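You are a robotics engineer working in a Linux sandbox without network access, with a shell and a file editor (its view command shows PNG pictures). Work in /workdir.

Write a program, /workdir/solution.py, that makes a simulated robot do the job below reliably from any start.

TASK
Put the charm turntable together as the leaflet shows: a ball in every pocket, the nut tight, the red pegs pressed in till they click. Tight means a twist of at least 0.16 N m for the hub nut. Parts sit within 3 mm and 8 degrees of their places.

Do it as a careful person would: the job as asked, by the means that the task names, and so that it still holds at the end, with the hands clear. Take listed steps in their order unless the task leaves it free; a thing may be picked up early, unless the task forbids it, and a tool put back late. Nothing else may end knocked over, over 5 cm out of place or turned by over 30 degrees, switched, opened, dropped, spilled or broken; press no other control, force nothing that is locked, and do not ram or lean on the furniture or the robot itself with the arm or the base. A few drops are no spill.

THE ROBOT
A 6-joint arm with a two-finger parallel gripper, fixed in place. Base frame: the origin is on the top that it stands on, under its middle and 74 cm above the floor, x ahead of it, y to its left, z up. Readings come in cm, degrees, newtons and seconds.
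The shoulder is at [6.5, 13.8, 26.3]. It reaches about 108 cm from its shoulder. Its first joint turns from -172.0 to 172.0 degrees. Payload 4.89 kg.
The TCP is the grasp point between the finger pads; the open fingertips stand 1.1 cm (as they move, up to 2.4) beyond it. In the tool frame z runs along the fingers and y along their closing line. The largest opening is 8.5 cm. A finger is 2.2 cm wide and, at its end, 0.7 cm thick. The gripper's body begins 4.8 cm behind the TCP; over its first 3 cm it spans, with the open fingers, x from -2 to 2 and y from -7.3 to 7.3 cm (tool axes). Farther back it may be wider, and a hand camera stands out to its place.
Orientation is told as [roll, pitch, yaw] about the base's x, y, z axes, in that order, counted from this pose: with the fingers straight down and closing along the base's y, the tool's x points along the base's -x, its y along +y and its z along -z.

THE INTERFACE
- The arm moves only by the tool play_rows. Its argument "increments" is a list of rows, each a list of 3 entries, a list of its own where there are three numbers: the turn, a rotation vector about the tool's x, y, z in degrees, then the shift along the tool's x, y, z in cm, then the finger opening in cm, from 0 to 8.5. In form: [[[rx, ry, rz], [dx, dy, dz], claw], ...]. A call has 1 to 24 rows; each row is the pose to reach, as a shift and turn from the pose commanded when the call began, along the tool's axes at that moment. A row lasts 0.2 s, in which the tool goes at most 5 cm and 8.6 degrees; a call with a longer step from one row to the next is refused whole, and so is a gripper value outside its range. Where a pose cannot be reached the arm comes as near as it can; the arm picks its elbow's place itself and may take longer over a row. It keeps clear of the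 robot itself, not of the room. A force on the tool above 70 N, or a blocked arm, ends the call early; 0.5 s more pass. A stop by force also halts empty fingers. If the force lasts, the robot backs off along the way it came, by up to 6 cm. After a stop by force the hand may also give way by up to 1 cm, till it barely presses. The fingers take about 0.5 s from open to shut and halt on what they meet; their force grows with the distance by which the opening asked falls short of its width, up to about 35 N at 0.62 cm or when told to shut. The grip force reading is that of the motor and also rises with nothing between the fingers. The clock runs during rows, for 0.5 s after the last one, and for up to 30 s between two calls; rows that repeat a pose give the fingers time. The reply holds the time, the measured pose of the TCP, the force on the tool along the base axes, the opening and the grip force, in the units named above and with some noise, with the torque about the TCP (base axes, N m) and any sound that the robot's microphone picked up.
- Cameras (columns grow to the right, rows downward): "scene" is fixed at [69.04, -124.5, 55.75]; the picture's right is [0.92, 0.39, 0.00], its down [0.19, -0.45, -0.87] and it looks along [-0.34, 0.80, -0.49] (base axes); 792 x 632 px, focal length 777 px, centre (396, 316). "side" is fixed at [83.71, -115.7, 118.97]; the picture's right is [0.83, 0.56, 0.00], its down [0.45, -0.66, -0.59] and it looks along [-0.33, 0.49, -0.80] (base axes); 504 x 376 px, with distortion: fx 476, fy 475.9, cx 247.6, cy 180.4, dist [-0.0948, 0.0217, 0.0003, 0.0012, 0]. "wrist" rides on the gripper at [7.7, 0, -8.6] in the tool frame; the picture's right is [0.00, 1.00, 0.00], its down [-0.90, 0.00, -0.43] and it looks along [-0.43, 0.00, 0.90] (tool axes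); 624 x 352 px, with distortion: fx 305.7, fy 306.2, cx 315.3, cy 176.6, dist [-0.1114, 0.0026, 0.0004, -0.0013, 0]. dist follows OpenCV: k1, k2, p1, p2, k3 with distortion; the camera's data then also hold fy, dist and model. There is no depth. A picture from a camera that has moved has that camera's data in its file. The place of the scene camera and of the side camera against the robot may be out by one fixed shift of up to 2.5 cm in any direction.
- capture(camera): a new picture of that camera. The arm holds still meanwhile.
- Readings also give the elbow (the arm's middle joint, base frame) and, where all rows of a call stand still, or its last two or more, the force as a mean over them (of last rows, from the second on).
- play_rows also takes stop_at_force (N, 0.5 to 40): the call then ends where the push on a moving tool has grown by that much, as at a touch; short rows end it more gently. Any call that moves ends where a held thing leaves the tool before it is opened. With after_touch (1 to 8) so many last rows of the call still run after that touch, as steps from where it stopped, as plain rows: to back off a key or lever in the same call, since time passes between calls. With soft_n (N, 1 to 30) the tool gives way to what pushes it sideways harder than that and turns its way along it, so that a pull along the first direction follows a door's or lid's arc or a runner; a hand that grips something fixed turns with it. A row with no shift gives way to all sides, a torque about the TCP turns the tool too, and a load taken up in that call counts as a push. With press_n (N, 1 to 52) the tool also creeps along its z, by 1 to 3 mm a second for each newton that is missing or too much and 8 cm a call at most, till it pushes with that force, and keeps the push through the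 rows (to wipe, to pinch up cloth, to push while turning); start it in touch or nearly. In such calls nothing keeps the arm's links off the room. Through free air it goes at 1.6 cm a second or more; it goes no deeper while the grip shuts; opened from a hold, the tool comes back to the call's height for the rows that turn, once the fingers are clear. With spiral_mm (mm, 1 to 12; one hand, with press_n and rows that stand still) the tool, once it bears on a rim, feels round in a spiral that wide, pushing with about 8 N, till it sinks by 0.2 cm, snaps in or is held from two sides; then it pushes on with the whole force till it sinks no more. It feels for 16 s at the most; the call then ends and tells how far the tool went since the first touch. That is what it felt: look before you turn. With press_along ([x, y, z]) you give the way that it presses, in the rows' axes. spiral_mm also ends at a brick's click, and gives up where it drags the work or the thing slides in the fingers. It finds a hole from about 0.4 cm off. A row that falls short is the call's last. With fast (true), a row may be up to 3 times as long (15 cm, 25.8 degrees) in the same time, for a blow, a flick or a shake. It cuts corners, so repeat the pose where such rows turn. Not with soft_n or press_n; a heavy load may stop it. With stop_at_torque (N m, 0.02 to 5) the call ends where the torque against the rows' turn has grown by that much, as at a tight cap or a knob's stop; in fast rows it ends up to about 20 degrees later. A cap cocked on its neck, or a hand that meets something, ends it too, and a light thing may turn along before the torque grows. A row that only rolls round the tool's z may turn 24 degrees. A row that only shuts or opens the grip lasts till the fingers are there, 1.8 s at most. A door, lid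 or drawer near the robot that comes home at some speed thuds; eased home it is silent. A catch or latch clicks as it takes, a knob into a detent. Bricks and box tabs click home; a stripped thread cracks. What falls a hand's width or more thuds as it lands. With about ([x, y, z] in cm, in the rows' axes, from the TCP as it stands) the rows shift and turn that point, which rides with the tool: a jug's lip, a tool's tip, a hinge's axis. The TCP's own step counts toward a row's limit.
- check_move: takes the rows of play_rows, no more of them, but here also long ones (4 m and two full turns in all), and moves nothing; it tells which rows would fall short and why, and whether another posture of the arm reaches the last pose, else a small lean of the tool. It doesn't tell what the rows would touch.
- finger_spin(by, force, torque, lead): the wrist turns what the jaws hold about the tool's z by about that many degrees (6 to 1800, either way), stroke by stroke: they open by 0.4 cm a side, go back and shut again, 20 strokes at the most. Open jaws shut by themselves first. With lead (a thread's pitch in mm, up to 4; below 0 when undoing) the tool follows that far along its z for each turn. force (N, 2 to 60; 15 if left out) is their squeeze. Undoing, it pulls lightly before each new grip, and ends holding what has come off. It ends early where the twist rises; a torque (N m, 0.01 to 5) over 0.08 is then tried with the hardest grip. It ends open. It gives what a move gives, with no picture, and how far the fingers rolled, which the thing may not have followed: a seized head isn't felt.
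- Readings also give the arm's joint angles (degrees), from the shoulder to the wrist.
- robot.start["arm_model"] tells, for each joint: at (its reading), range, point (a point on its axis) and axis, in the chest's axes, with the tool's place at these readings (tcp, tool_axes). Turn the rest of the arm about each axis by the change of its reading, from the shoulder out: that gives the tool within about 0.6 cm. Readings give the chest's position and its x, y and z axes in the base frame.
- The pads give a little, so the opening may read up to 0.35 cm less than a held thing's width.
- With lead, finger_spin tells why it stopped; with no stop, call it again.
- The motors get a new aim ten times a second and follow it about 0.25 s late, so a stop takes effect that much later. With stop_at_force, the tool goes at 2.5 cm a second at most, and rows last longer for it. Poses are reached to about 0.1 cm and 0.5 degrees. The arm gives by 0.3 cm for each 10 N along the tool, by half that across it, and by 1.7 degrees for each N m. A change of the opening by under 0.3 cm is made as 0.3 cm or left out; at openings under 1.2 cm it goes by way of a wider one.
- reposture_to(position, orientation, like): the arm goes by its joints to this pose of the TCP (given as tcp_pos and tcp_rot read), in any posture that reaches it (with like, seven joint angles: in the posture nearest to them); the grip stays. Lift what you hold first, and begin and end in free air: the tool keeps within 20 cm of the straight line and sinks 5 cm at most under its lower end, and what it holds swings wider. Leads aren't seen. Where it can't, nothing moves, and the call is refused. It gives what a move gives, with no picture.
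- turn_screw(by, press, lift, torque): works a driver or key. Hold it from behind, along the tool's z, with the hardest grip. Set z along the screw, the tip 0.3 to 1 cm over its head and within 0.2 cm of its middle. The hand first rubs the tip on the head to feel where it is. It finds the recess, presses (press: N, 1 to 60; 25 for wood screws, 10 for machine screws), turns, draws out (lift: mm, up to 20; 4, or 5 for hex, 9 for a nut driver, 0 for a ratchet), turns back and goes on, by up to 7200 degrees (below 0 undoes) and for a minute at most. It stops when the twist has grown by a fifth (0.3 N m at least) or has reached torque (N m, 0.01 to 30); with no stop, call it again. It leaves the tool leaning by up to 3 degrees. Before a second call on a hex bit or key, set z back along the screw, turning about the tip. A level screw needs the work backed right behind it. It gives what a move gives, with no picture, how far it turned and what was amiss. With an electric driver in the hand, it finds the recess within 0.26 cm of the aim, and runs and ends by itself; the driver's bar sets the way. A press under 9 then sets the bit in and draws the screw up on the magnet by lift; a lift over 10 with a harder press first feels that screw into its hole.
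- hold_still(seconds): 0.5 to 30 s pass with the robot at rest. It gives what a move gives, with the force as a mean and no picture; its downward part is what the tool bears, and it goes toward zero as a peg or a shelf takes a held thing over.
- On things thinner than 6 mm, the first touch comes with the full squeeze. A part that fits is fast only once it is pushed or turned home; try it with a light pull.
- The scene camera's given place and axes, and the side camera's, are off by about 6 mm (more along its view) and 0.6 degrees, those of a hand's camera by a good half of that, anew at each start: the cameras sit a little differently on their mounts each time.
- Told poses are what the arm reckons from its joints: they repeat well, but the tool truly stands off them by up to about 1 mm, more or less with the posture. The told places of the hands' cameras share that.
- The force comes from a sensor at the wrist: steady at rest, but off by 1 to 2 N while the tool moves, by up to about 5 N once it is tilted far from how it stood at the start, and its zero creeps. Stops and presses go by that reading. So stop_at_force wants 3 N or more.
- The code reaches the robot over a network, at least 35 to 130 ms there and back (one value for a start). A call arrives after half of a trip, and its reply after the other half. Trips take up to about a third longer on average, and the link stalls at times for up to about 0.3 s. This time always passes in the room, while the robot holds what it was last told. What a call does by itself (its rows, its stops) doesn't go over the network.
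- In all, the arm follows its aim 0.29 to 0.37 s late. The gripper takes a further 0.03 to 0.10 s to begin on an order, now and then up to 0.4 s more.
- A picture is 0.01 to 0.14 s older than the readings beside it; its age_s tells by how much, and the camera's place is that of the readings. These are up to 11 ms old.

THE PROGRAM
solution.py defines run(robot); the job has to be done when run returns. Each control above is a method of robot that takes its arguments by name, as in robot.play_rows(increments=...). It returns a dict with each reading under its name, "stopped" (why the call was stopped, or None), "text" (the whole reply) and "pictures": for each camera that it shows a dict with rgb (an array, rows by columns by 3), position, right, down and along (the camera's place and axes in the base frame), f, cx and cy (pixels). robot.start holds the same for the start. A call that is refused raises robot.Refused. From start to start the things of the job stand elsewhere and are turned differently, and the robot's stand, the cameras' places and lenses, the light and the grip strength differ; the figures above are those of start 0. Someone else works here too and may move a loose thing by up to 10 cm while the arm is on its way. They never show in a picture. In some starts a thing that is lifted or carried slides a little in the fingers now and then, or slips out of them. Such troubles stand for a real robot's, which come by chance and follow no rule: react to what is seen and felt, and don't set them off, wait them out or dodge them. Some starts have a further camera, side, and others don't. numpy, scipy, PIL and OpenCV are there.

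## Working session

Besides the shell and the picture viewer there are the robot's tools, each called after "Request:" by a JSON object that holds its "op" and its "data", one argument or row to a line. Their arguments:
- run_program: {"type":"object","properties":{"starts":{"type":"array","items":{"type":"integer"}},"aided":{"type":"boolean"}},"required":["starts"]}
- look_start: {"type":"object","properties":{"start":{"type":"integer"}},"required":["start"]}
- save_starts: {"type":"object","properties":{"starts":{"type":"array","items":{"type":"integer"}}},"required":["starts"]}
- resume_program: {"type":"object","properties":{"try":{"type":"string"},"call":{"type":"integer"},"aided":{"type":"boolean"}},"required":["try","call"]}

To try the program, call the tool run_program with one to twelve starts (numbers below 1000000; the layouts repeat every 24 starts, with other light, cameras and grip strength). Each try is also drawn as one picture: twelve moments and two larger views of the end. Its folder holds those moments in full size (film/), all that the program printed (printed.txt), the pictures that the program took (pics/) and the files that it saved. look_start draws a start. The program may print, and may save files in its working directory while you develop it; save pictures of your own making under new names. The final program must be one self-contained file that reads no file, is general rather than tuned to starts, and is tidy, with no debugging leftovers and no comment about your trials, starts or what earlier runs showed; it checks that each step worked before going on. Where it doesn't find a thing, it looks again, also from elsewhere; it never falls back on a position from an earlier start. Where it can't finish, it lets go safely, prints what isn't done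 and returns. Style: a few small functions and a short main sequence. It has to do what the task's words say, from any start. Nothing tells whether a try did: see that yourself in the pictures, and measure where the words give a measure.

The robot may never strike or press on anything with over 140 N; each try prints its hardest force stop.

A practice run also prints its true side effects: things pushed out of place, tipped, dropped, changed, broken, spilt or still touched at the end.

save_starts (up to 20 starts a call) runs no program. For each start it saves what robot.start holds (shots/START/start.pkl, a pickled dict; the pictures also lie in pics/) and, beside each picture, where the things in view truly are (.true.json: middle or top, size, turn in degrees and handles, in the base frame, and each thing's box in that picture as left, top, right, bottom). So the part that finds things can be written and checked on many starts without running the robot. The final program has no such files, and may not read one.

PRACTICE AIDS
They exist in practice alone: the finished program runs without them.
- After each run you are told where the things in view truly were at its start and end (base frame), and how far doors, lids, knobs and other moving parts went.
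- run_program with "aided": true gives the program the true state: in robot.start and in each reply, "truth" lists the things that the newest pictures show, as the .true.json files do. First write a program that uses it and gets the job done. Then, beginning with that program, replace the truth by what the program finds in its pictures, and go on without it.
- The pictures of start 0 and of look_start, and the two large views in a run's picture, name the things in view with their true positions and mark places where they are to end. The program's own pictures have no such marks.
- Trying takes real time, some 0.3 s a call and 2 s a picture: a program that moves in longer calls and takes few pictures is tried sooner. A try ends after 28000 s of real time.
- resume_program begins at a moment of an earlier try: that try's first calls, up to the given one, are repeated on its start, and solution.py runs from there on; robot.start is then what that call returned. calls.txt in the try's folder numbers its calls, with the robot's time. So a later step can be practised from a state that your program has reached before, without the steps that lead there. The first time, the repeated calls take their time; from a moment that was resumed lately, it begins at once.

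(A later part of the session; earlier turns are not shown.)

View /tmp/m0.png

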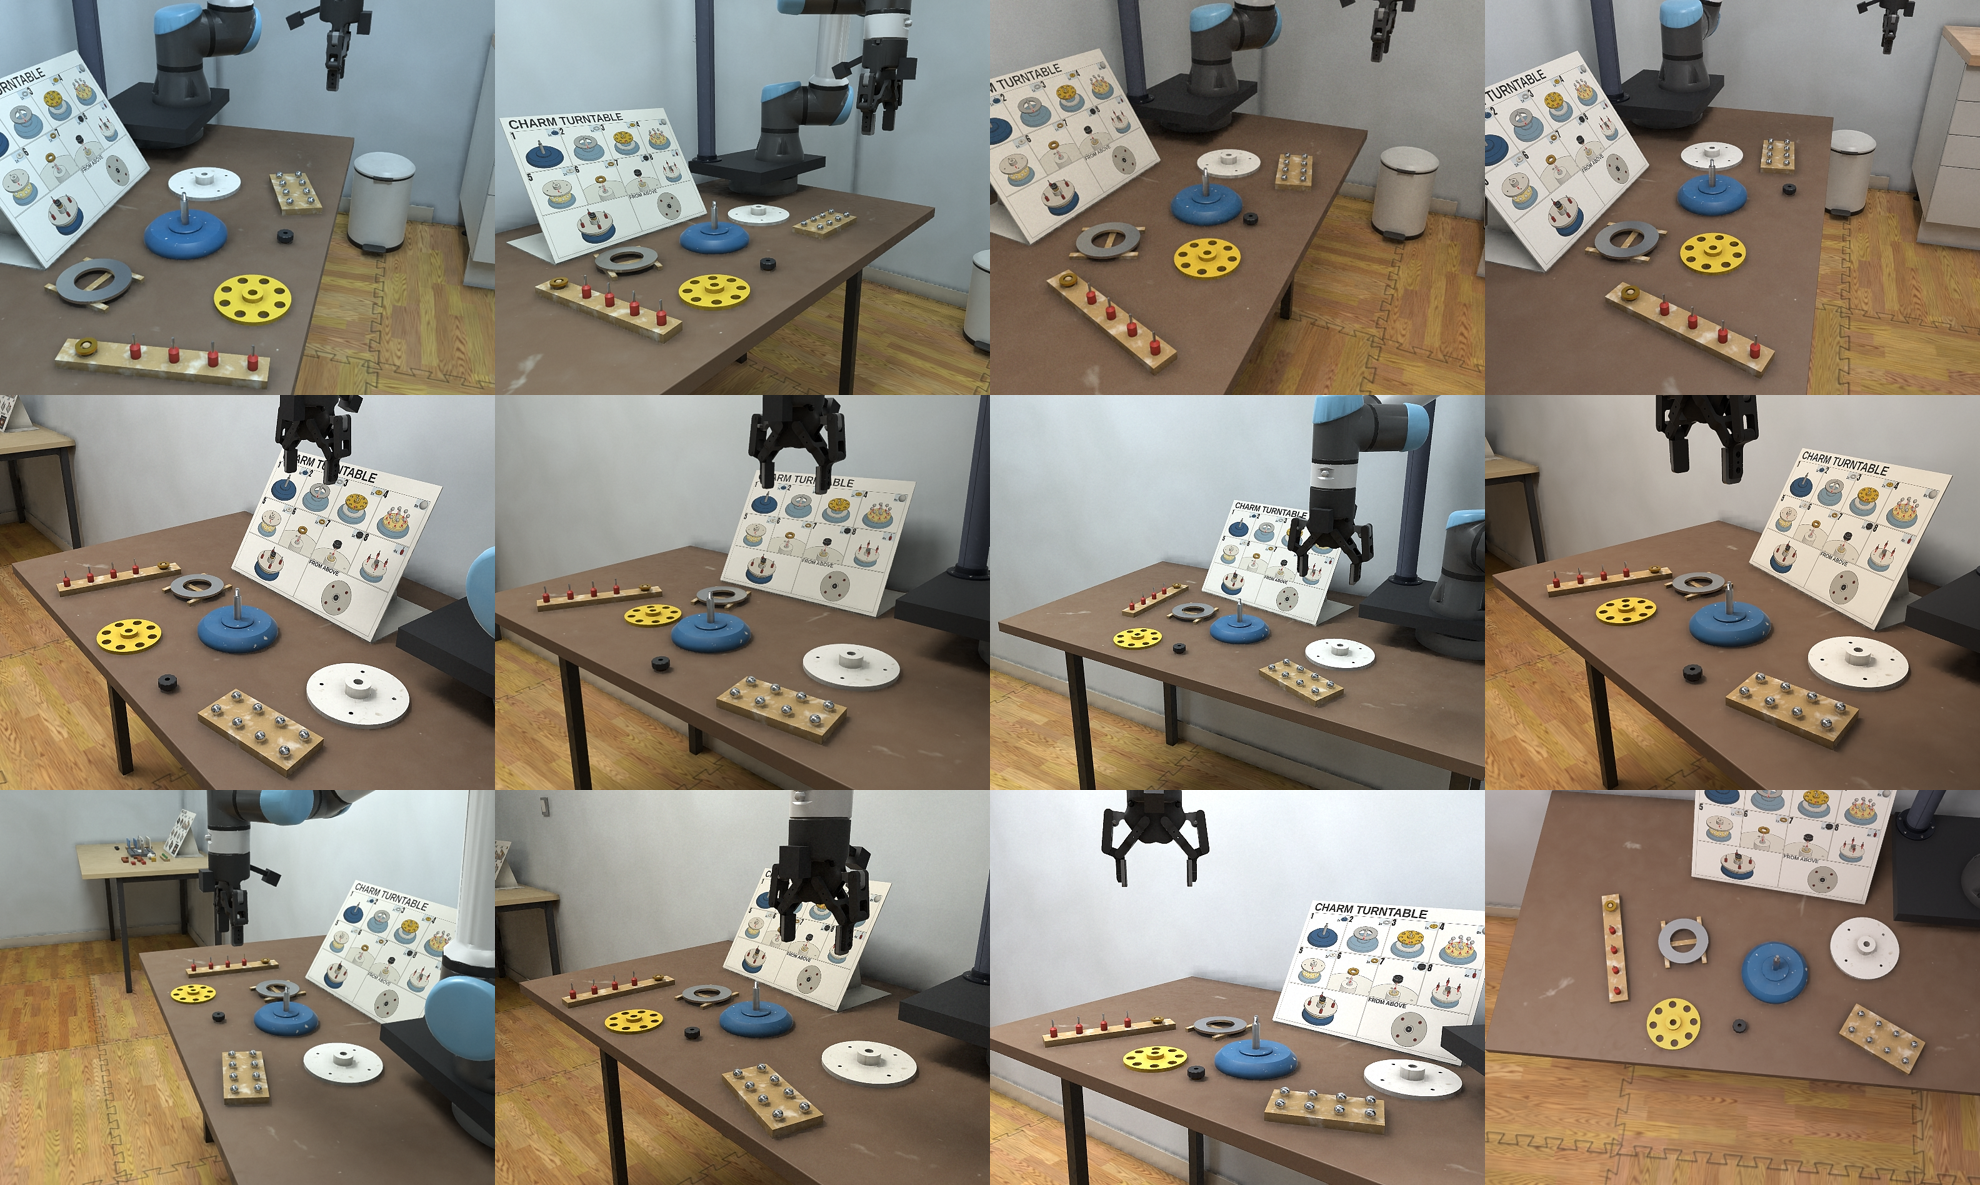

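View /tmp/m1.png

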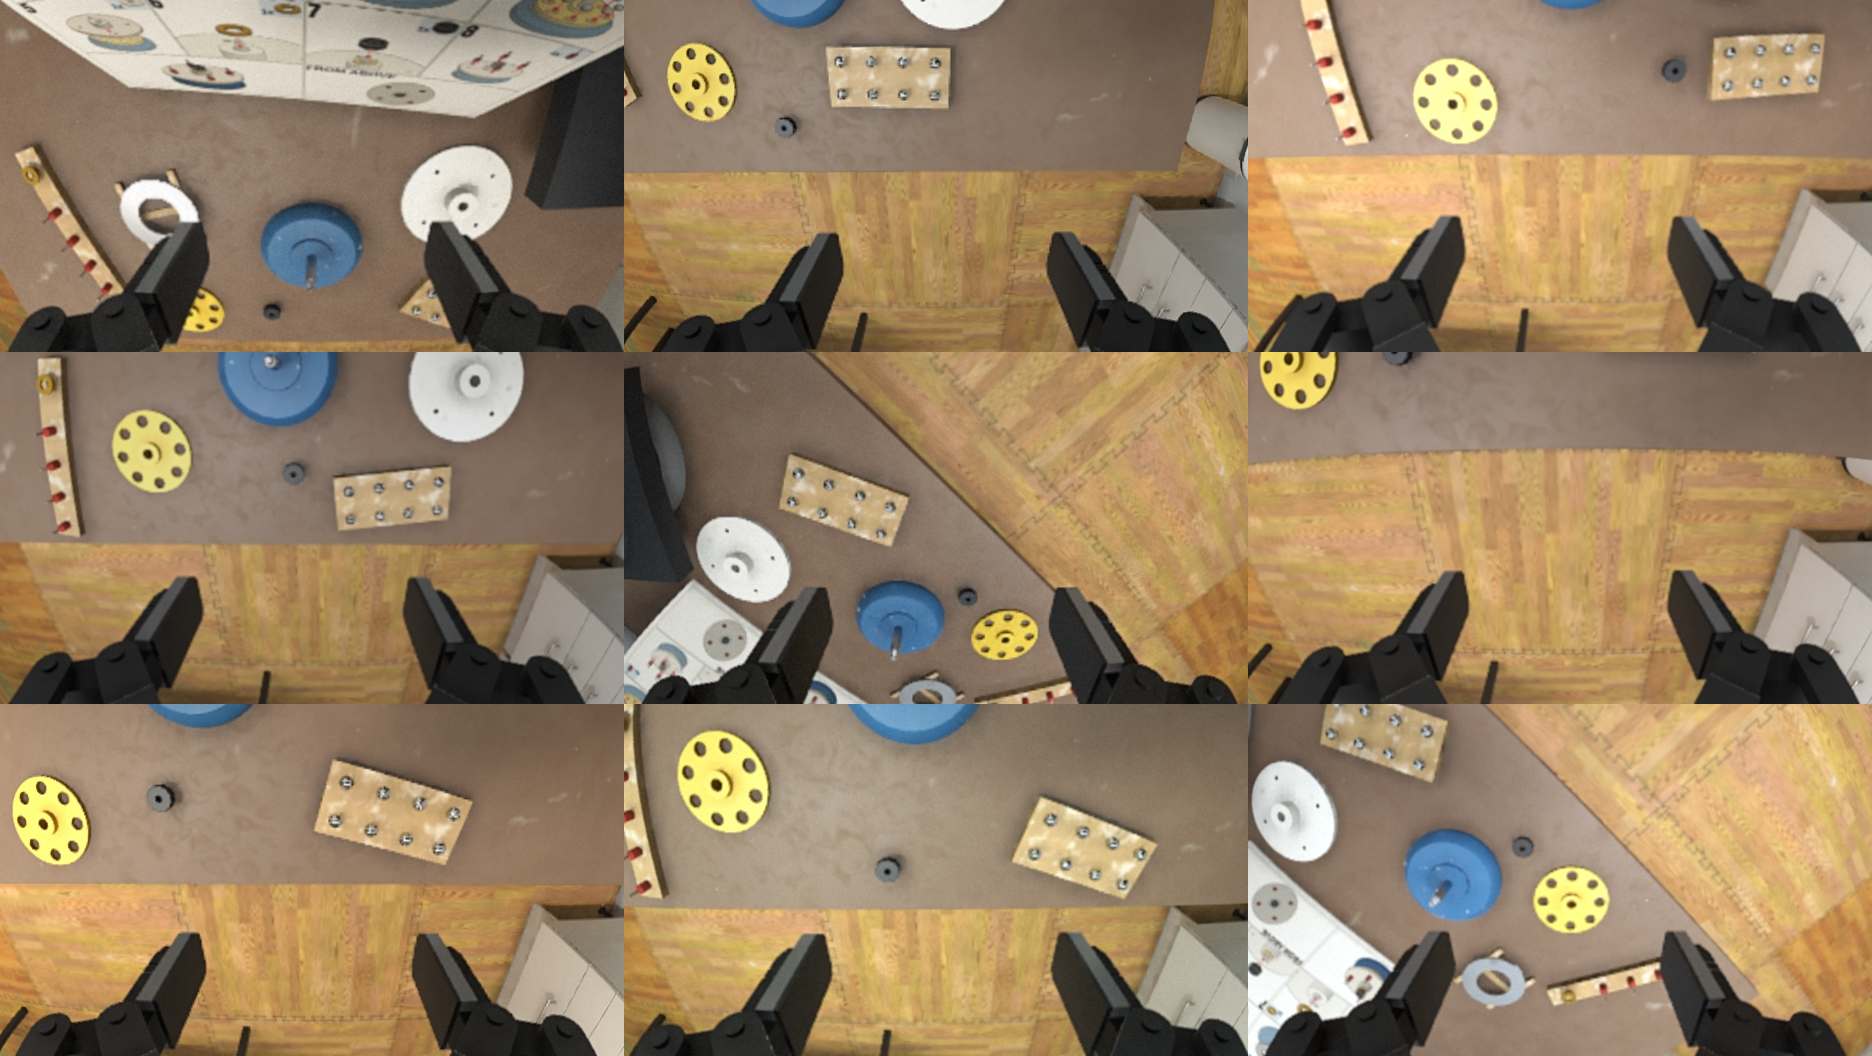

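```bash
mkdir -p /workdir/dev && cd /workdir && cat > dev/base0.py <<'EOF'
import pickle, time
import numpy as np
from scipy.spatial.transform import Rotation as Rot
R0 = np.diag([-1.0, 1.0, -1.0])
def rot_of(rpy): return Rot.from_euler('xyz', rpy, degrees=True).as_matrix() @ R0
class Arm:
    def __init__(s, robot):
        s.robot = robot; s.last = robot.start; s.grip = robot.start['width']; s.log=[]
        s.p = np.array(s.last['tcp_pos']); s.R = rot_of(s.last['tcp_rot'])
    def sync(s):
        s.p = np.array(s.last['tcp_pos']); s.R = rot_of(s.last['tcp_rot'])
    def show(s, tag):
        r=s.last
        print(tag, 't',r['time'], 'p',r['tcp_pos'], r['tcp_rot'], 'F', r['contact_force'], 'T', r['wrist_torque'], 'w', r['width'], r['grip_force'], 'stop', r['stopped'], 'pics', list(r.get('pictures',{})))
        extra=[l for l in r['text'].split('\n') if l.split(':')[0] not in ('time','tcp_pos','tcp_rot','contact_force','wrist_torque','width','grip_force','joint angles','elbow','chest position','chest axes')]
        if extra: print('    >>', extra)
    def move(s, p=None, yaw=None, grip=None, step=4.5, rpy=None, hold=0, tag='', **kw):
        p = s.p if p is None else np.array(p, float)
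        R = rot_of(rpy) if rpy is not None else (s.R if yaw is None else rot_of([0, 0, yaw]))
        if grip is not None: s.grip = grip
        while True:
            d = s.R.T @ (p - s.p); w = Rot.from_matrix(s.R.T @ R).as_rotvec(degrees=True)
            n = max(1, int(np.ceil(max(np.linalg.norm(d) / step, np.linalg.norm(w) / 8))))
            m = min(n, 24 - hold)
            rows = [[(w * k / n).tolist(), (d * k / n).tolist(), s.grip] for k in range(1, m + 1)]
            rows += [rows[-1]] * hold
            s.last = s.robot.play_rows(increments=rows, **kw)
            s.p = s.p + s.R @ d * m / n; s.R = s.R @ Rot.from_rotvec(w * m / n, degrees=True).as_matrix()
            if s.last['stopped'] or kw.get('press_n'): s.sync(); break
            if m == n: break
        s.show(f'move {tag} {np.round(p,2)}')
        return s.last
    def shot(s, tag, cam='wrist'):
        r = s.robot.capture(camera=cam); s.last = r
        s.log.append((tag, {k: v for k, v in r.items()}))
        s.show('shot '+tag)
        return r
    def save(s):
        pickle.dump(s.log, open('log.pkl', 'wb'))
def truth(r, name):
    t = r['truth']
    if isinstance(t, dict): t = t.get('things', t)
    return [np.array(x['centre']) for x in t if x['name'] == name]
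EOF
cat dev/base0.py > solution.py; cat >> solution.py <<'EOF'
def run(robot):
    a = Arm(robot); st = robot.start
    print(type(st['truth']), str(st['truth'])[:300])
    P = {n: truth(st, n) for n in ['turntable foot','race ring','ball cage','turntable platter','brass washer','hub nut','steel ball','charm peg']}
    foot = P['turntable foot'][0]
    a.move([a.p[0], a.p[1], 30])
    a.move([foot[0], foot[1], 30], 0); print(a.last['text']); a.shot('top'); a.shot('top2')
    print(a.last['text'])
    c = P['ball cage'][0]
    for yaw, z in [(0,16),(0,8),(-90,8),(-179,8),(-179,16),(-90,16),(0,16),(60,8),(0,8)]:
        a.move([c[0], c[1], z] if z>10 or np.linalg.norm(a.p[:2]-c[:2])<1 else [c[0], c[1], 16], yaw, hold=1); a.shot(f'cage{yaw}_{z}')
    for n, zs in [('race ring',[12,5]),('brass washer',[12,6]),('charm peg',[12,8]),('hub nut',[12,5]),('steel ball',[12,6]),('turntable platter',[12,6]),('turntable foot',[18,12])]:
        c = P[n][0]
        a.move([a.p[0], a.p[1], 18]); a.move([c[0], c[1], 18], -60)
        for z in zs:
            a.move([c[0], c[1], z], hold=1); a.shot(f'{n}_{z}')
    for g in [6,4,2,1,0]:
        a.move([c[0], c[1], 16], grip=g, hold=3); a.shot(f'grip{g}')
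    a.save()
EOF
```

```text
(no output)
```

Request:
{"op": "run_program", "data": {
  "starts": [0],
  "aided": true
}}

```text
start 0: the program crashed; ended at 6 s after 3 calls; force stops 0; side effects: none; picture: runs/003_start0/film.png
truly, at the start (base frame, cm): turntable foot middle [26.9, -49.5, 4.6], turned 98.0 degrees; race ring middle [21.3, -68.1, 1.2], turned 104.0 degrees; ball cage middle [39.8, -67.8, 0.8], turned 88.0 degrees; steel ball middle [45.5, -39.7, 1.9], turned 94.0 degrees; steel ball middle [45.2, -35.5, 1.9], turned 94.0 degrees; steel ball middle [44.9, -31.3, 1.9], turned 94.0 degrees; steel ball middle [44.6, -27.1, 1.9], turned 94.0 degrees; steel ball middle [41.4, -40.0, 1.9], turned 94.0 degrees; steel ball middle [41.0, -35.8, 1.9], turned 94.0 degrees; steel ball middle [40.7, -31.6, 1.9], turned 94.0 degrees; steel ball middle [40.4, -27.4, 1.9], turned 94.0 degrees; turntable platter middle [21.8, -28.1, 1.3], turned 104.0 degrees; brass washer middle [21.9, -80.1, 2.3], turned 90.0 degrees; hub nut middle [40.4, -56.9, 0.9], turned 62.0 degrees; charm peg middle [43.4, -80.2, 2.9], turned 90.0 degrees; charm peg middle [38.4, -80.2, 2.9], turned 90.0 degrees
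truly, at the end (base frame, cm): turntable foot middle [26.9, -49.5, 4.6], turned 98.0 degrees; race ring middle [21.3, -68.1, 1.2], turned 104.0 degrees; ball cage middle [39.8, -67.8, 0.8], turned 88.0 degrees; steel ball middle [45.5, -39.7, 1.9], turned 94.0 degrees; steel ball middle [45.2, -35.5, 1.9], turned 94.0 degrees; steel ball middle [44.9, -31.3, 1.9], turned 94.0 degrees; steel ball middle [44.6, -27.1, 1.9], turned 94.0 degrees; steel ball middle [41.4, -40.0, 1.9], turned 94.0 degrees; steel ball middle [41.0, -35.8, 1.9], turned 94.0 degrees; steel ball middle [40.7, -31.6, 1.9], turned 94.0 degrees; steel ball middle [40.4, -27.4, 1.9], turned 94.0 degrees; turntable platter middle [21.8, -28.1, 1.3], turned 104.0 degrees; brass washer middle [21.9, -80.1, 2.3], turned 90.0 degrees; hub nut middle [40.4, -56.9, 0.9], turned 62.0 degrees; charm peg middle [43.4, -80.2, 2.9], turned 90.0 degrees; charm peg middle [38.4, -80.2, 2.9], turned 90.0 degrees
<class 'list'> [{'name': 'turntable foot', 'centre': [26.9, -49.5, 4.6], 'size': [15.0, 15.0, 9.2], 'yaw': 98.0, 'tilt': 0, 'foot_top_z': [0.0, 9.2]}, {'name': 'race ring', 'centre': [21.3, -68.1, 1.2], 'size': [11.4, 11.4, 0.5], 'yaw': 104.0, 'tilt': 0, 'foot_top_z': [0.9, 1.4]}, {'name': 'ball cage', 'centre': [
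move  [76.17 10.74 30.  ] t 1.2 p [76.24, 10.78, 30.04] [0.0, 0.0, 0.0] F [-0.5, -0.1, -0.2] T [0.03, -0.08, -0.01] w 8.5 0.0 stop None pics []
    >> ["joints allow a turn about the tool's z of: [170.0, -170.0]"]
move  [ 26.9 -49.5  30. ] t 5.5 p [26.89, -49.59, 30.0] [0.2, -0.1, 0.0] F [0.4, -0.5, 0.4] T [0.07, 0.06, 0.0] w 8.5 0.2 stop None pics []
    >> ["joints allow a turn about the tool's z of: [250.0, -90.0]"]
time: 5.5
tcp_pos: [26.89, -49.59, 30.0]
tcp_rot: [0.2, -0.1, 0.0]
contact_force: [0.4, -0.5, 0.4]
wrist_torque: [0.07, 0.06, 0.0]
width: 8.5
grip_force: 0.2
joint angles: [-81.6, 7.6, 0.0, 103.6, 111.1, 89.9, -81.7]
elbow: [7.5, -5.4, 68.4]
joints allow a turn about the tool's z of: [250.0, -90.0]
chest position: [-0.01, -0.01, 26.3]
chest axes: [[1.0, -0.0001, 0.0], [0.0001, 1.0, 0.0], [0.0, 0.0, 1.0]]
Traceback (most recent call last):
  File "solution.py", line 50, in run
    a.move([foot[0], foot[1], 30], 0); print(a.last['text']); a.shot('top'); a.shot('top2')
                                                              ~~~~~~^^^^^^^
  File "solution.py", line 36, in shot
    s.show('shot '+tag)
    ~~~~~~^^^^^^^^^^^^^
  File "solution.py", line 14, in show
    print(tag, 't',r['time'], 'p',r['tcp_pos'], r['tcp_rot'], 'F', r['contact_force'], 'T', r['wrist_torque'], 'w', r['width'], r['grip_force'], 'stop', r['stopped'], 'pics', list(r.get('pictures',{})))
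                   ~^^^^^^^^
KeyError: 'time'
```

```bash
cd /workdir && python3 - <<'EOF'
s=open('dev/base0.py').read()
s=s.replace("""        r = s.robot.capture(camera=cam); s.last = r
        s.log.append((tag, {k: v for k, v in r.items()}))
        s.show('shot '+tag)
""","""        r = s.robot.capture(camera=cam)
        s.log.append((tag, {**s.last, **r}))
        p=r['pictures'][cam]
        print('shot', tag, {k:(v if k!='truth' else len(v)) for k,v in r.items() if k!='pictures'} if len(s.log)<3 else '', p['position'], p['right'], p['along'], p['age_s'])
""")
s=s.replace("'chest axes')]","'chest axes') and not l.startswith('joints allow')]")
open('dev/base0.py','w').write(s)
t=open('solution.py').read()
open('solution.py','w').write(s+t[t.index('def run'):].replace("print(a.last['text'])","pass"))
EOF
```

```text
(no output)
```

Request:
{"op": "run_program", "data": {
  "starts": [0],
  "aided": true
}}

```text
start 0: the program ran to its end; ended at 82 s after 74 calls; force stops 0; side effects: none; picture: runs/004_start0/film.png
truly, at the start (base frame, cm): turntable foot middle [26.9, -49.5, 4.6], turned 98.0 degrees; race ring middle [21.3, -68.1, 1.2], turned 104.0 degrees; ball cage middle [39.8, -67.8, 0.8], turned 88.0 degrees; steel ball middle [45.5, -39.7, 1.9], turned 94.0 degrees; steel ball middle [45.2, -35.5, 1.9], turned 94.0 degrees; steel ball middle [44.9, -31.3, 1.9], turned 94.0 degrees; steel ball middle [44.6, -27.1, 1.9], turned 94.0 degrees; steel ball middle [41.4, -40.0, 1.9], turned 94.0 degrees; steel ball middle [41.0, -35.8, 1.9], turned 94.0 degrees; steel ball middle [40.7, -31.6, 1.9], turned 94.0 degrees; steel ball middle [40.4, -27.4, 1.9], turned 94.0 degrees; turntable platter middle [21.8, -28.1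, 1.3], turned 104.0 degrees; brass washer middle [21.9, -80.1, 2.3], turned 90.0 degrees; hub nut middle [40.4, -56.9, 0.9], turned 62.0 degrees; charm peg middle [43.4, -80.2, 2.9], turned 90.0 degrees; charm peg middle [38.4, -80.2, 2.9], turned 90.0 degrees
truly, at the end (base frame, cm): turntable foot middle [26.9, -49.5, 4.6], turned 98.0 degrees; race ring middle [21.3, -68.1, 1.2], turned 104.0 degrees; ball cage middle [39.8, -67.8, 0.8], turned 88.0 degrees; steel ball middle [45.5, -39.7, 1.9], turned 94.0 degrees; steel ball middle [45.2, -35.5, 1.9], turned 94.0 degrees; steel ball middle [44.9, -31.3, 1.9], turned 94.0 degrees; steel ball middle [44.6, -27.1, 1.9], turned 94.0 degrees; steel ball middle [41.4, -40.0, 1.9], turned 94.0 degrees; steel ball middle [41.0, -35.8, 1.9], turned 94.0 degrees; steel ball middle [40.7, -31.6, 1.9], turned 94.0 degrees; steel ball middle [40.4, -27.4, 1.9], turned 94.0 degrees; turntable platter middle [21.8, -28.1, 1.3], turned 104.0 degrees; brass washer middle [21.9, -80.1, 2.3], turned 90.0 degrees; hub nut middle [40.4, -56.9, 0.9], turned 62.0 degrees; charm peg middle [43.4, -80.2, 2.9], turned 90.0 degrees; charm peg middle [38.4, -80.2, 2.9], turned 90.0 degrees
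3698 -0.903 ] 0.036
move  [ 21.8 -28.1   6. ] t 67.3 p [21.76, -28.09, 6.04] [0.1, 0.0, -59.8] F [-0.2, -1.2, -0.3] T [0.19, -0.03, 0.0] w 8.5 0.1 stop None pics []
shot turntable platter_6  [ 17.97 -21.49  14.64] [0.8646 0.5026 0.0029] [ 0.2182 -0.3701 -0.903 ] 0.038
move  [ 21.8 -28.1  18. ] t 68.8 p [21.79, -28.11, 18.05] [0.1, -0.2, -59.8] F [-0.2, -0.7, 0.6] T [0.13, -0.02, -0.01] w 8.5 0.0 stop None pics []
move  [ 26.9 -49.5  18. ] t 70.5 p [26.87, -49.51, 17.96] [0.1, 0.2, -59.8] F [-0.5, -0.9, 0.8] T [0.14, -0.08, -0.01] w 8.5 0.1 stop None pics []
move  [ 26.9 -49.5  18. ] t 71.6 p [26.85, -49.48, 18.0] [0.1, 0.0, -59.8] F [-0.5, -0.6, 0.2] T [0.09, -0.07, 0.0] w 8.5 0.1 stop None pics []
    >> ['mean force: [-0.42, -0.52, 0.25]']
shot turntable foot_18  [ 23.01 -42.85  26.6 ] [0.8643 0.5029 0.0031] [ 0.2186 -0.3703 -0.9029] 0.042
move  [ 26.9 -49.5  12. ] t 73.0 p [26.89, -49.46, 11.99] [0.1, 0.0, -59.8] F [-0.2, -0.5, -0.2] T [0.08, -0.03, 0.0] w 8.5 0.0 stop None pics []
shot turntable foot_12  [ 23.02 -42.84  20.62] [0.8644 0.5029 0.0027] [ 0.2181 -0.37   -0.9031] 0.031
move  [ 26.9 -49.5  16. ] t 74.6 p [26.86, -49.49, 16.06] [0.1, 0.0, -59.8] F [0.2, -0.3, -0.4] T [0.05, 0.02, -0.01] w 6.01 0.1 stop None pics []
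    >> ['mean force: [0.04, -0.22, -0.05]']
shot grip6  [ 23.01 -42.88  24.63] [0.8645 0.5025 0.003 ] [ 0.218  -0.3699 -0.9031] 0.03
move  [ 26.9 -49.5  16. ] t 76.4 p [26.86, -49.5, 16.05] [0.1, 0.0, -59.8] F [0.4, -0.4, -0.5] T [0.06, 0.04, -0.01] w 4.02 0.0 stop None pics []
    >> ['mean force: [0.31, -0.37, -0.46]']
shot grip4  [ 23.01 -42.88  24.63] [0.8645 0.5025 0.003 ] [ 0.2181 -0.3699 -0.9031] 0.018
move  [ 26.9 -49.5  16. ] t 78.2 p [26.86, -49.49, 16.05] [0.1, 0.0, -59.8] F [0.3, -0.5, -0.5] T [0.07, 0.02, -0.01] w 1.99 0.1 stop None pics []
    >> ['mean force: [0.3, -0.32, -0.49]']
shot grip2  [ 23.01 -42.88  24.62] [0.8645 0.5025 0.0031] [ 0.2181 -0.3698 -0.9031] 0.017
move  [ 26.9 -49.5  16. ] t 80.0 p [26.86, -49.49, 16.04] [0.1, 0.0, -59.8] F [0.2, -0.4, -0.6] T [0.06, 0.02, 0.0] w 1.01 0.0 stop None pics []
    >> ['mean force: [0.31, -0.35, -0.47]']
shot grip1  [ 23.01 -42.88  24.62] [0.8645 0.5025 0.0031] [ 0.2181 -0.3698 -0.9031] 0.016
move  [ 26.9 -49.5  16. ] t 81.8 p [26.86, -49.49, 16.04] [0.1, 0.0, -59.8] F [0.3, -0.6, -0.6] T [0.09, 0.02, 0.0] w 0.0 26.7 stop None pics []
    >> ['mean force: [0.33, -0.42, -0.53]']
shot grip0  [ 23.01 -42.88  24.62] [0.8645 0.5025 0.0031] [ 0.2181 -0.3698 -0.9031] 0.025
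```

```bash
cd /workdir && ls . runs/004_start0 runs/004_start0/pics | head -30; head -c 3500 runs/004_start0/printed.txt | tail -c 3100; cat > dev/mont.py <<'EOF'
import sys, cv2, numpy as np
def mont(ims, cols, out, scale=1, labels=None):
    ims=[cv2.resize(i,None,fx=scale,fy=scale,interpolation=cv2.INTER_CUBIC) for i in ims]
    H=max(i.shape[0] for i in ims); W=max(i.shape[1] for i in ims)
    rows=-(-len(ims)//cols)
    m=np.zeros((H*rows,W*cols,3),np.uint8)
    for k,i in enumerate(ims):
        i=np.ascontiguousarray(i[:,:,::-1])
        if labels: cv2.putText(i,str(labels[k]),(3,14),0,0.5,(0,255,0),1)
        m[(k//cols)*H:(k//cols)*H+i.shape[0],(k%cols)*W:(k%cols)*W+i.shape[1]]=i
    cv2.imwrite(out,m)
EOF
```

```text
.:
dev
pics
runs
shots
solution.py
start0

runs/004_start0:
calls.txt
film
film.png
log.pkl
pics
printed.txt
solution.py

runs/004_start0/pics:
000_scene.json
000_scene.png
000_side.json
000_side.png
000_wrist.json
000_wrist.png
004_wrist.json
004_wrist.png
005_wrist.json
005_wrist.png
007_wrist.json
007_wrist.png
1, -0.2] T [0.03, -0.08, -0.01] w 8.5 0.0 stop None pics []
move  [ 26.9 -49.5  30. ] t 5.5 p [26.89, -49.59, 30.0] [0.2, -0.1, 0.0] F [0.4, -0.5, 0.4] T [0.07, 0.06, 0.0] w 8.5 0.2 stop None pics []
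shot top {'stopped': None, 'text': 'taken', 'taken': '', 'truth': 16} [ 19.22 -49.6   38.61] [-1.0e-04  1.0e+00  3.2e-03] [ 0.4317  0.003  -0.9019] 0.028
shot top2 {'stopped': None, 'text': 'taken', 'taken': '', 'truth': 16} [ 19.25 -49.57  38.61] [-1.0e-04  1.0e+00  2.6e-03] [ 0.4311  0.0024 -0.9022] 0.028
move  [ 39.8 -67.8  16. ] t 8.7 p [39.76, -67.79, 16.03] [0.0, 0.0, 0.0] F [0.6, -0.5, 0.3] T [0.07, 0.09, 0.0] w 8.5 0.1 stop None pics []
shot cage0_16  [ 32.08 -67.82  24.62] [1.e-04 1.e+00 1.e-03] [ 4.312e-01  9.000e-04 -9.023e-01] 0.016
move  [ 39.8 -67.8   8. ] t 10.1 p [39.76, -67.82, 8.01] [0.0, 0.0, 0.0] F [0.2, -0.1, -0.1] T [0.0, 0.02, 0.02] w 8.5 0.1 stop None pics []
shot cage0_8  [ 32.11 -67.82  16.61] [-3.e-04  1.e+00  2.e-03] [ 0.4305  0.0018 -0.9026] 0.015
move  [ 39.8 -67.8   8. ] t 13.5 p [39.77, -67.8, 8.0] [-0.1, 0.0, -89.9] F [0.1, -0.1, 0.2] T [0.0, 0.0, 0.02] w 8.5 0.1 stop None pics []
shot cage-90_8  [ 39.8  -60.13  16.57] [ 1.      0.0013 -0.0014] [-8.000e-04 -4.290e-01 -9.034e-01] 0.046
move  [ 39.8 -67.8   8. ] t 16.9 p [39.78, -67.8, 8.04] [-0.2, 0.0, -178.9] F [-0.3, -0.6, -0.5] T [0.09, -0.05, 0.01] w 8.5 0.1 stop None pics []
shot cage-179_8  [ 47.5  -67.68  16.62] [ 0.0193 -0.9998 -0.0045] [-0.4302 -0.0043 -0.9027] 0.044
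move  [ 39.8 -67.8  16. ] t 18.4 p [39.76, -67.78, 16.02] [-0.1, 0.0, -178.8] F [0.7, -0.3, -0.5] T [0.04, 0.08, 0.0] w 8.5 0.1 stop None pics []
shot cage-179_16  [ 47.48 -67.65  24.61] [ 0.0201 -0.9998 -0.0043] [-0.4303 -0.0049 -0.9027] 0.029
move  [ 39.8 -67.8  16. ] t 21.7 p [39.78, -67.78, 16.05] [-0.1, -0.1, -89.9] F [0.0, -0.7, -0.6] T [0.13, -0.01, -0.01] w 8.5 0.1 stop None pics []
shot cage-90_16  [ 39.8  -60.12  24.63] [ 1.      0.0013 -0.0013] [-6.000e-04 -4.298e-01 -9.029e-01] 0.017
move  [ 39.8 -67.8  16. ] t 25.1 p [39.8, -67.78, 16.02] [0.0, -0.1, 0.2] F [-0.4, -0.4, -0.3] T [0.06, -0.07, -0.01] w 8.5 0.0 stop None pics []
shot cage0_16  [ 32.13 -67.81  24.62] [-0.0025  1.      0.0015] [ 0.4323  0.0024 -0.9017] 0.015
move  [ 39.8 -67.8   8. ] t 27.8 p [39.75, -67.82, 8.02] [0.1, -0.1, 60.2] F [0.3, -0.9, 0.4] T [0.12, 0.03, 0.01] w 8.5 0.0 stop None pics []
shot cage60_8  [ 35.96 -74.51  16.61] [-0.8675  0.4974  0.0017] [ 0.2144  0.3769 -0.9011] 0.033
move  [ 39.8 -67.8   8. ] t 30.4 p [39.75, -67.8, 8.0] [0.0, -0.1, 0.0] F [0.0, -0.4, -0.3] T [0.07, -0.02, 0.01] w 8.5 0.1 stop None pics []
shot cage0_8  [ 32.07 -67.81  16.57] [-4.0e-04  1.0e+00  2.5e-03] [ 0.4328  0.0024 -0.9015] 0.021
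move  [ 39.8 -67.8  18. ] t 31.7 p [39.77, -67.78, 18.08] [0.0, -0.1, 0.1] F [-0.4, -0.3, -0.5] T [0.06, -0.08, 0.0] w 8.5 0.1 stop None pics []
move  [ 21.3 -68.1  18. ] t 34.2 p [21.23, -68.13, 18.05] [-0.2, -0.2, -59.9] F [0.2, 0.0, 0.1] T [0.02, 0.01, -0.01] w 8.5 0.0 stop None pics []
move  [ 21.3 -68.1  12. ] t 35.5 p [21.25, -68.11, 12.05] [-0.2, -0.1, -59.8] F [-0.1, -0.1, 0.1] T [0.03, -0
```

```bash
cd /workdir && python3 -c "
import sys; sys.path.insert(0,'dev')
from mont import *; import pickle
L=pickle.load(open('runs/004_start0/log.pkl','rb'))
print([t for t,_ in L])
D=dict(L)
f=lambda ks,o: mont([D[k]['pictures']['wrist']['rgb'] for k in ks],2,o,1.5,ks)
f(['top','cage0_8','race ring_12','race ring_5','brass washer_6','charm peg_8'],'/tmp/a.png')
f(['hub nut_5','steel ball_6','turntable platter_6','turntable foot_18','turntable foot_12','grip0'],'/tmp/b.png')
"
```

```text
['top', 'top2', 'cage0_16', 'cage0_8', 'cage-90_8', 'cage-179_8', 'cage-179_16', 'cage-90_16', 'cage0_16', 'cage60_8', 'cage0_8', 'race ring_12', 'race ring_5', 'brass washer_12', 'brass washer_6', 'charm peg_12', 'charm peg_8', 'hub nut_12', 'hub nut_5', 'steel ball_12', 'steel ball_6', 'turntable platter_12', 'turntable platter_6', 'turntable foot_18', 'turntable foot_12', 'grip6', 'grip4', 'grip2', 'grip1', 'grip0']
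```

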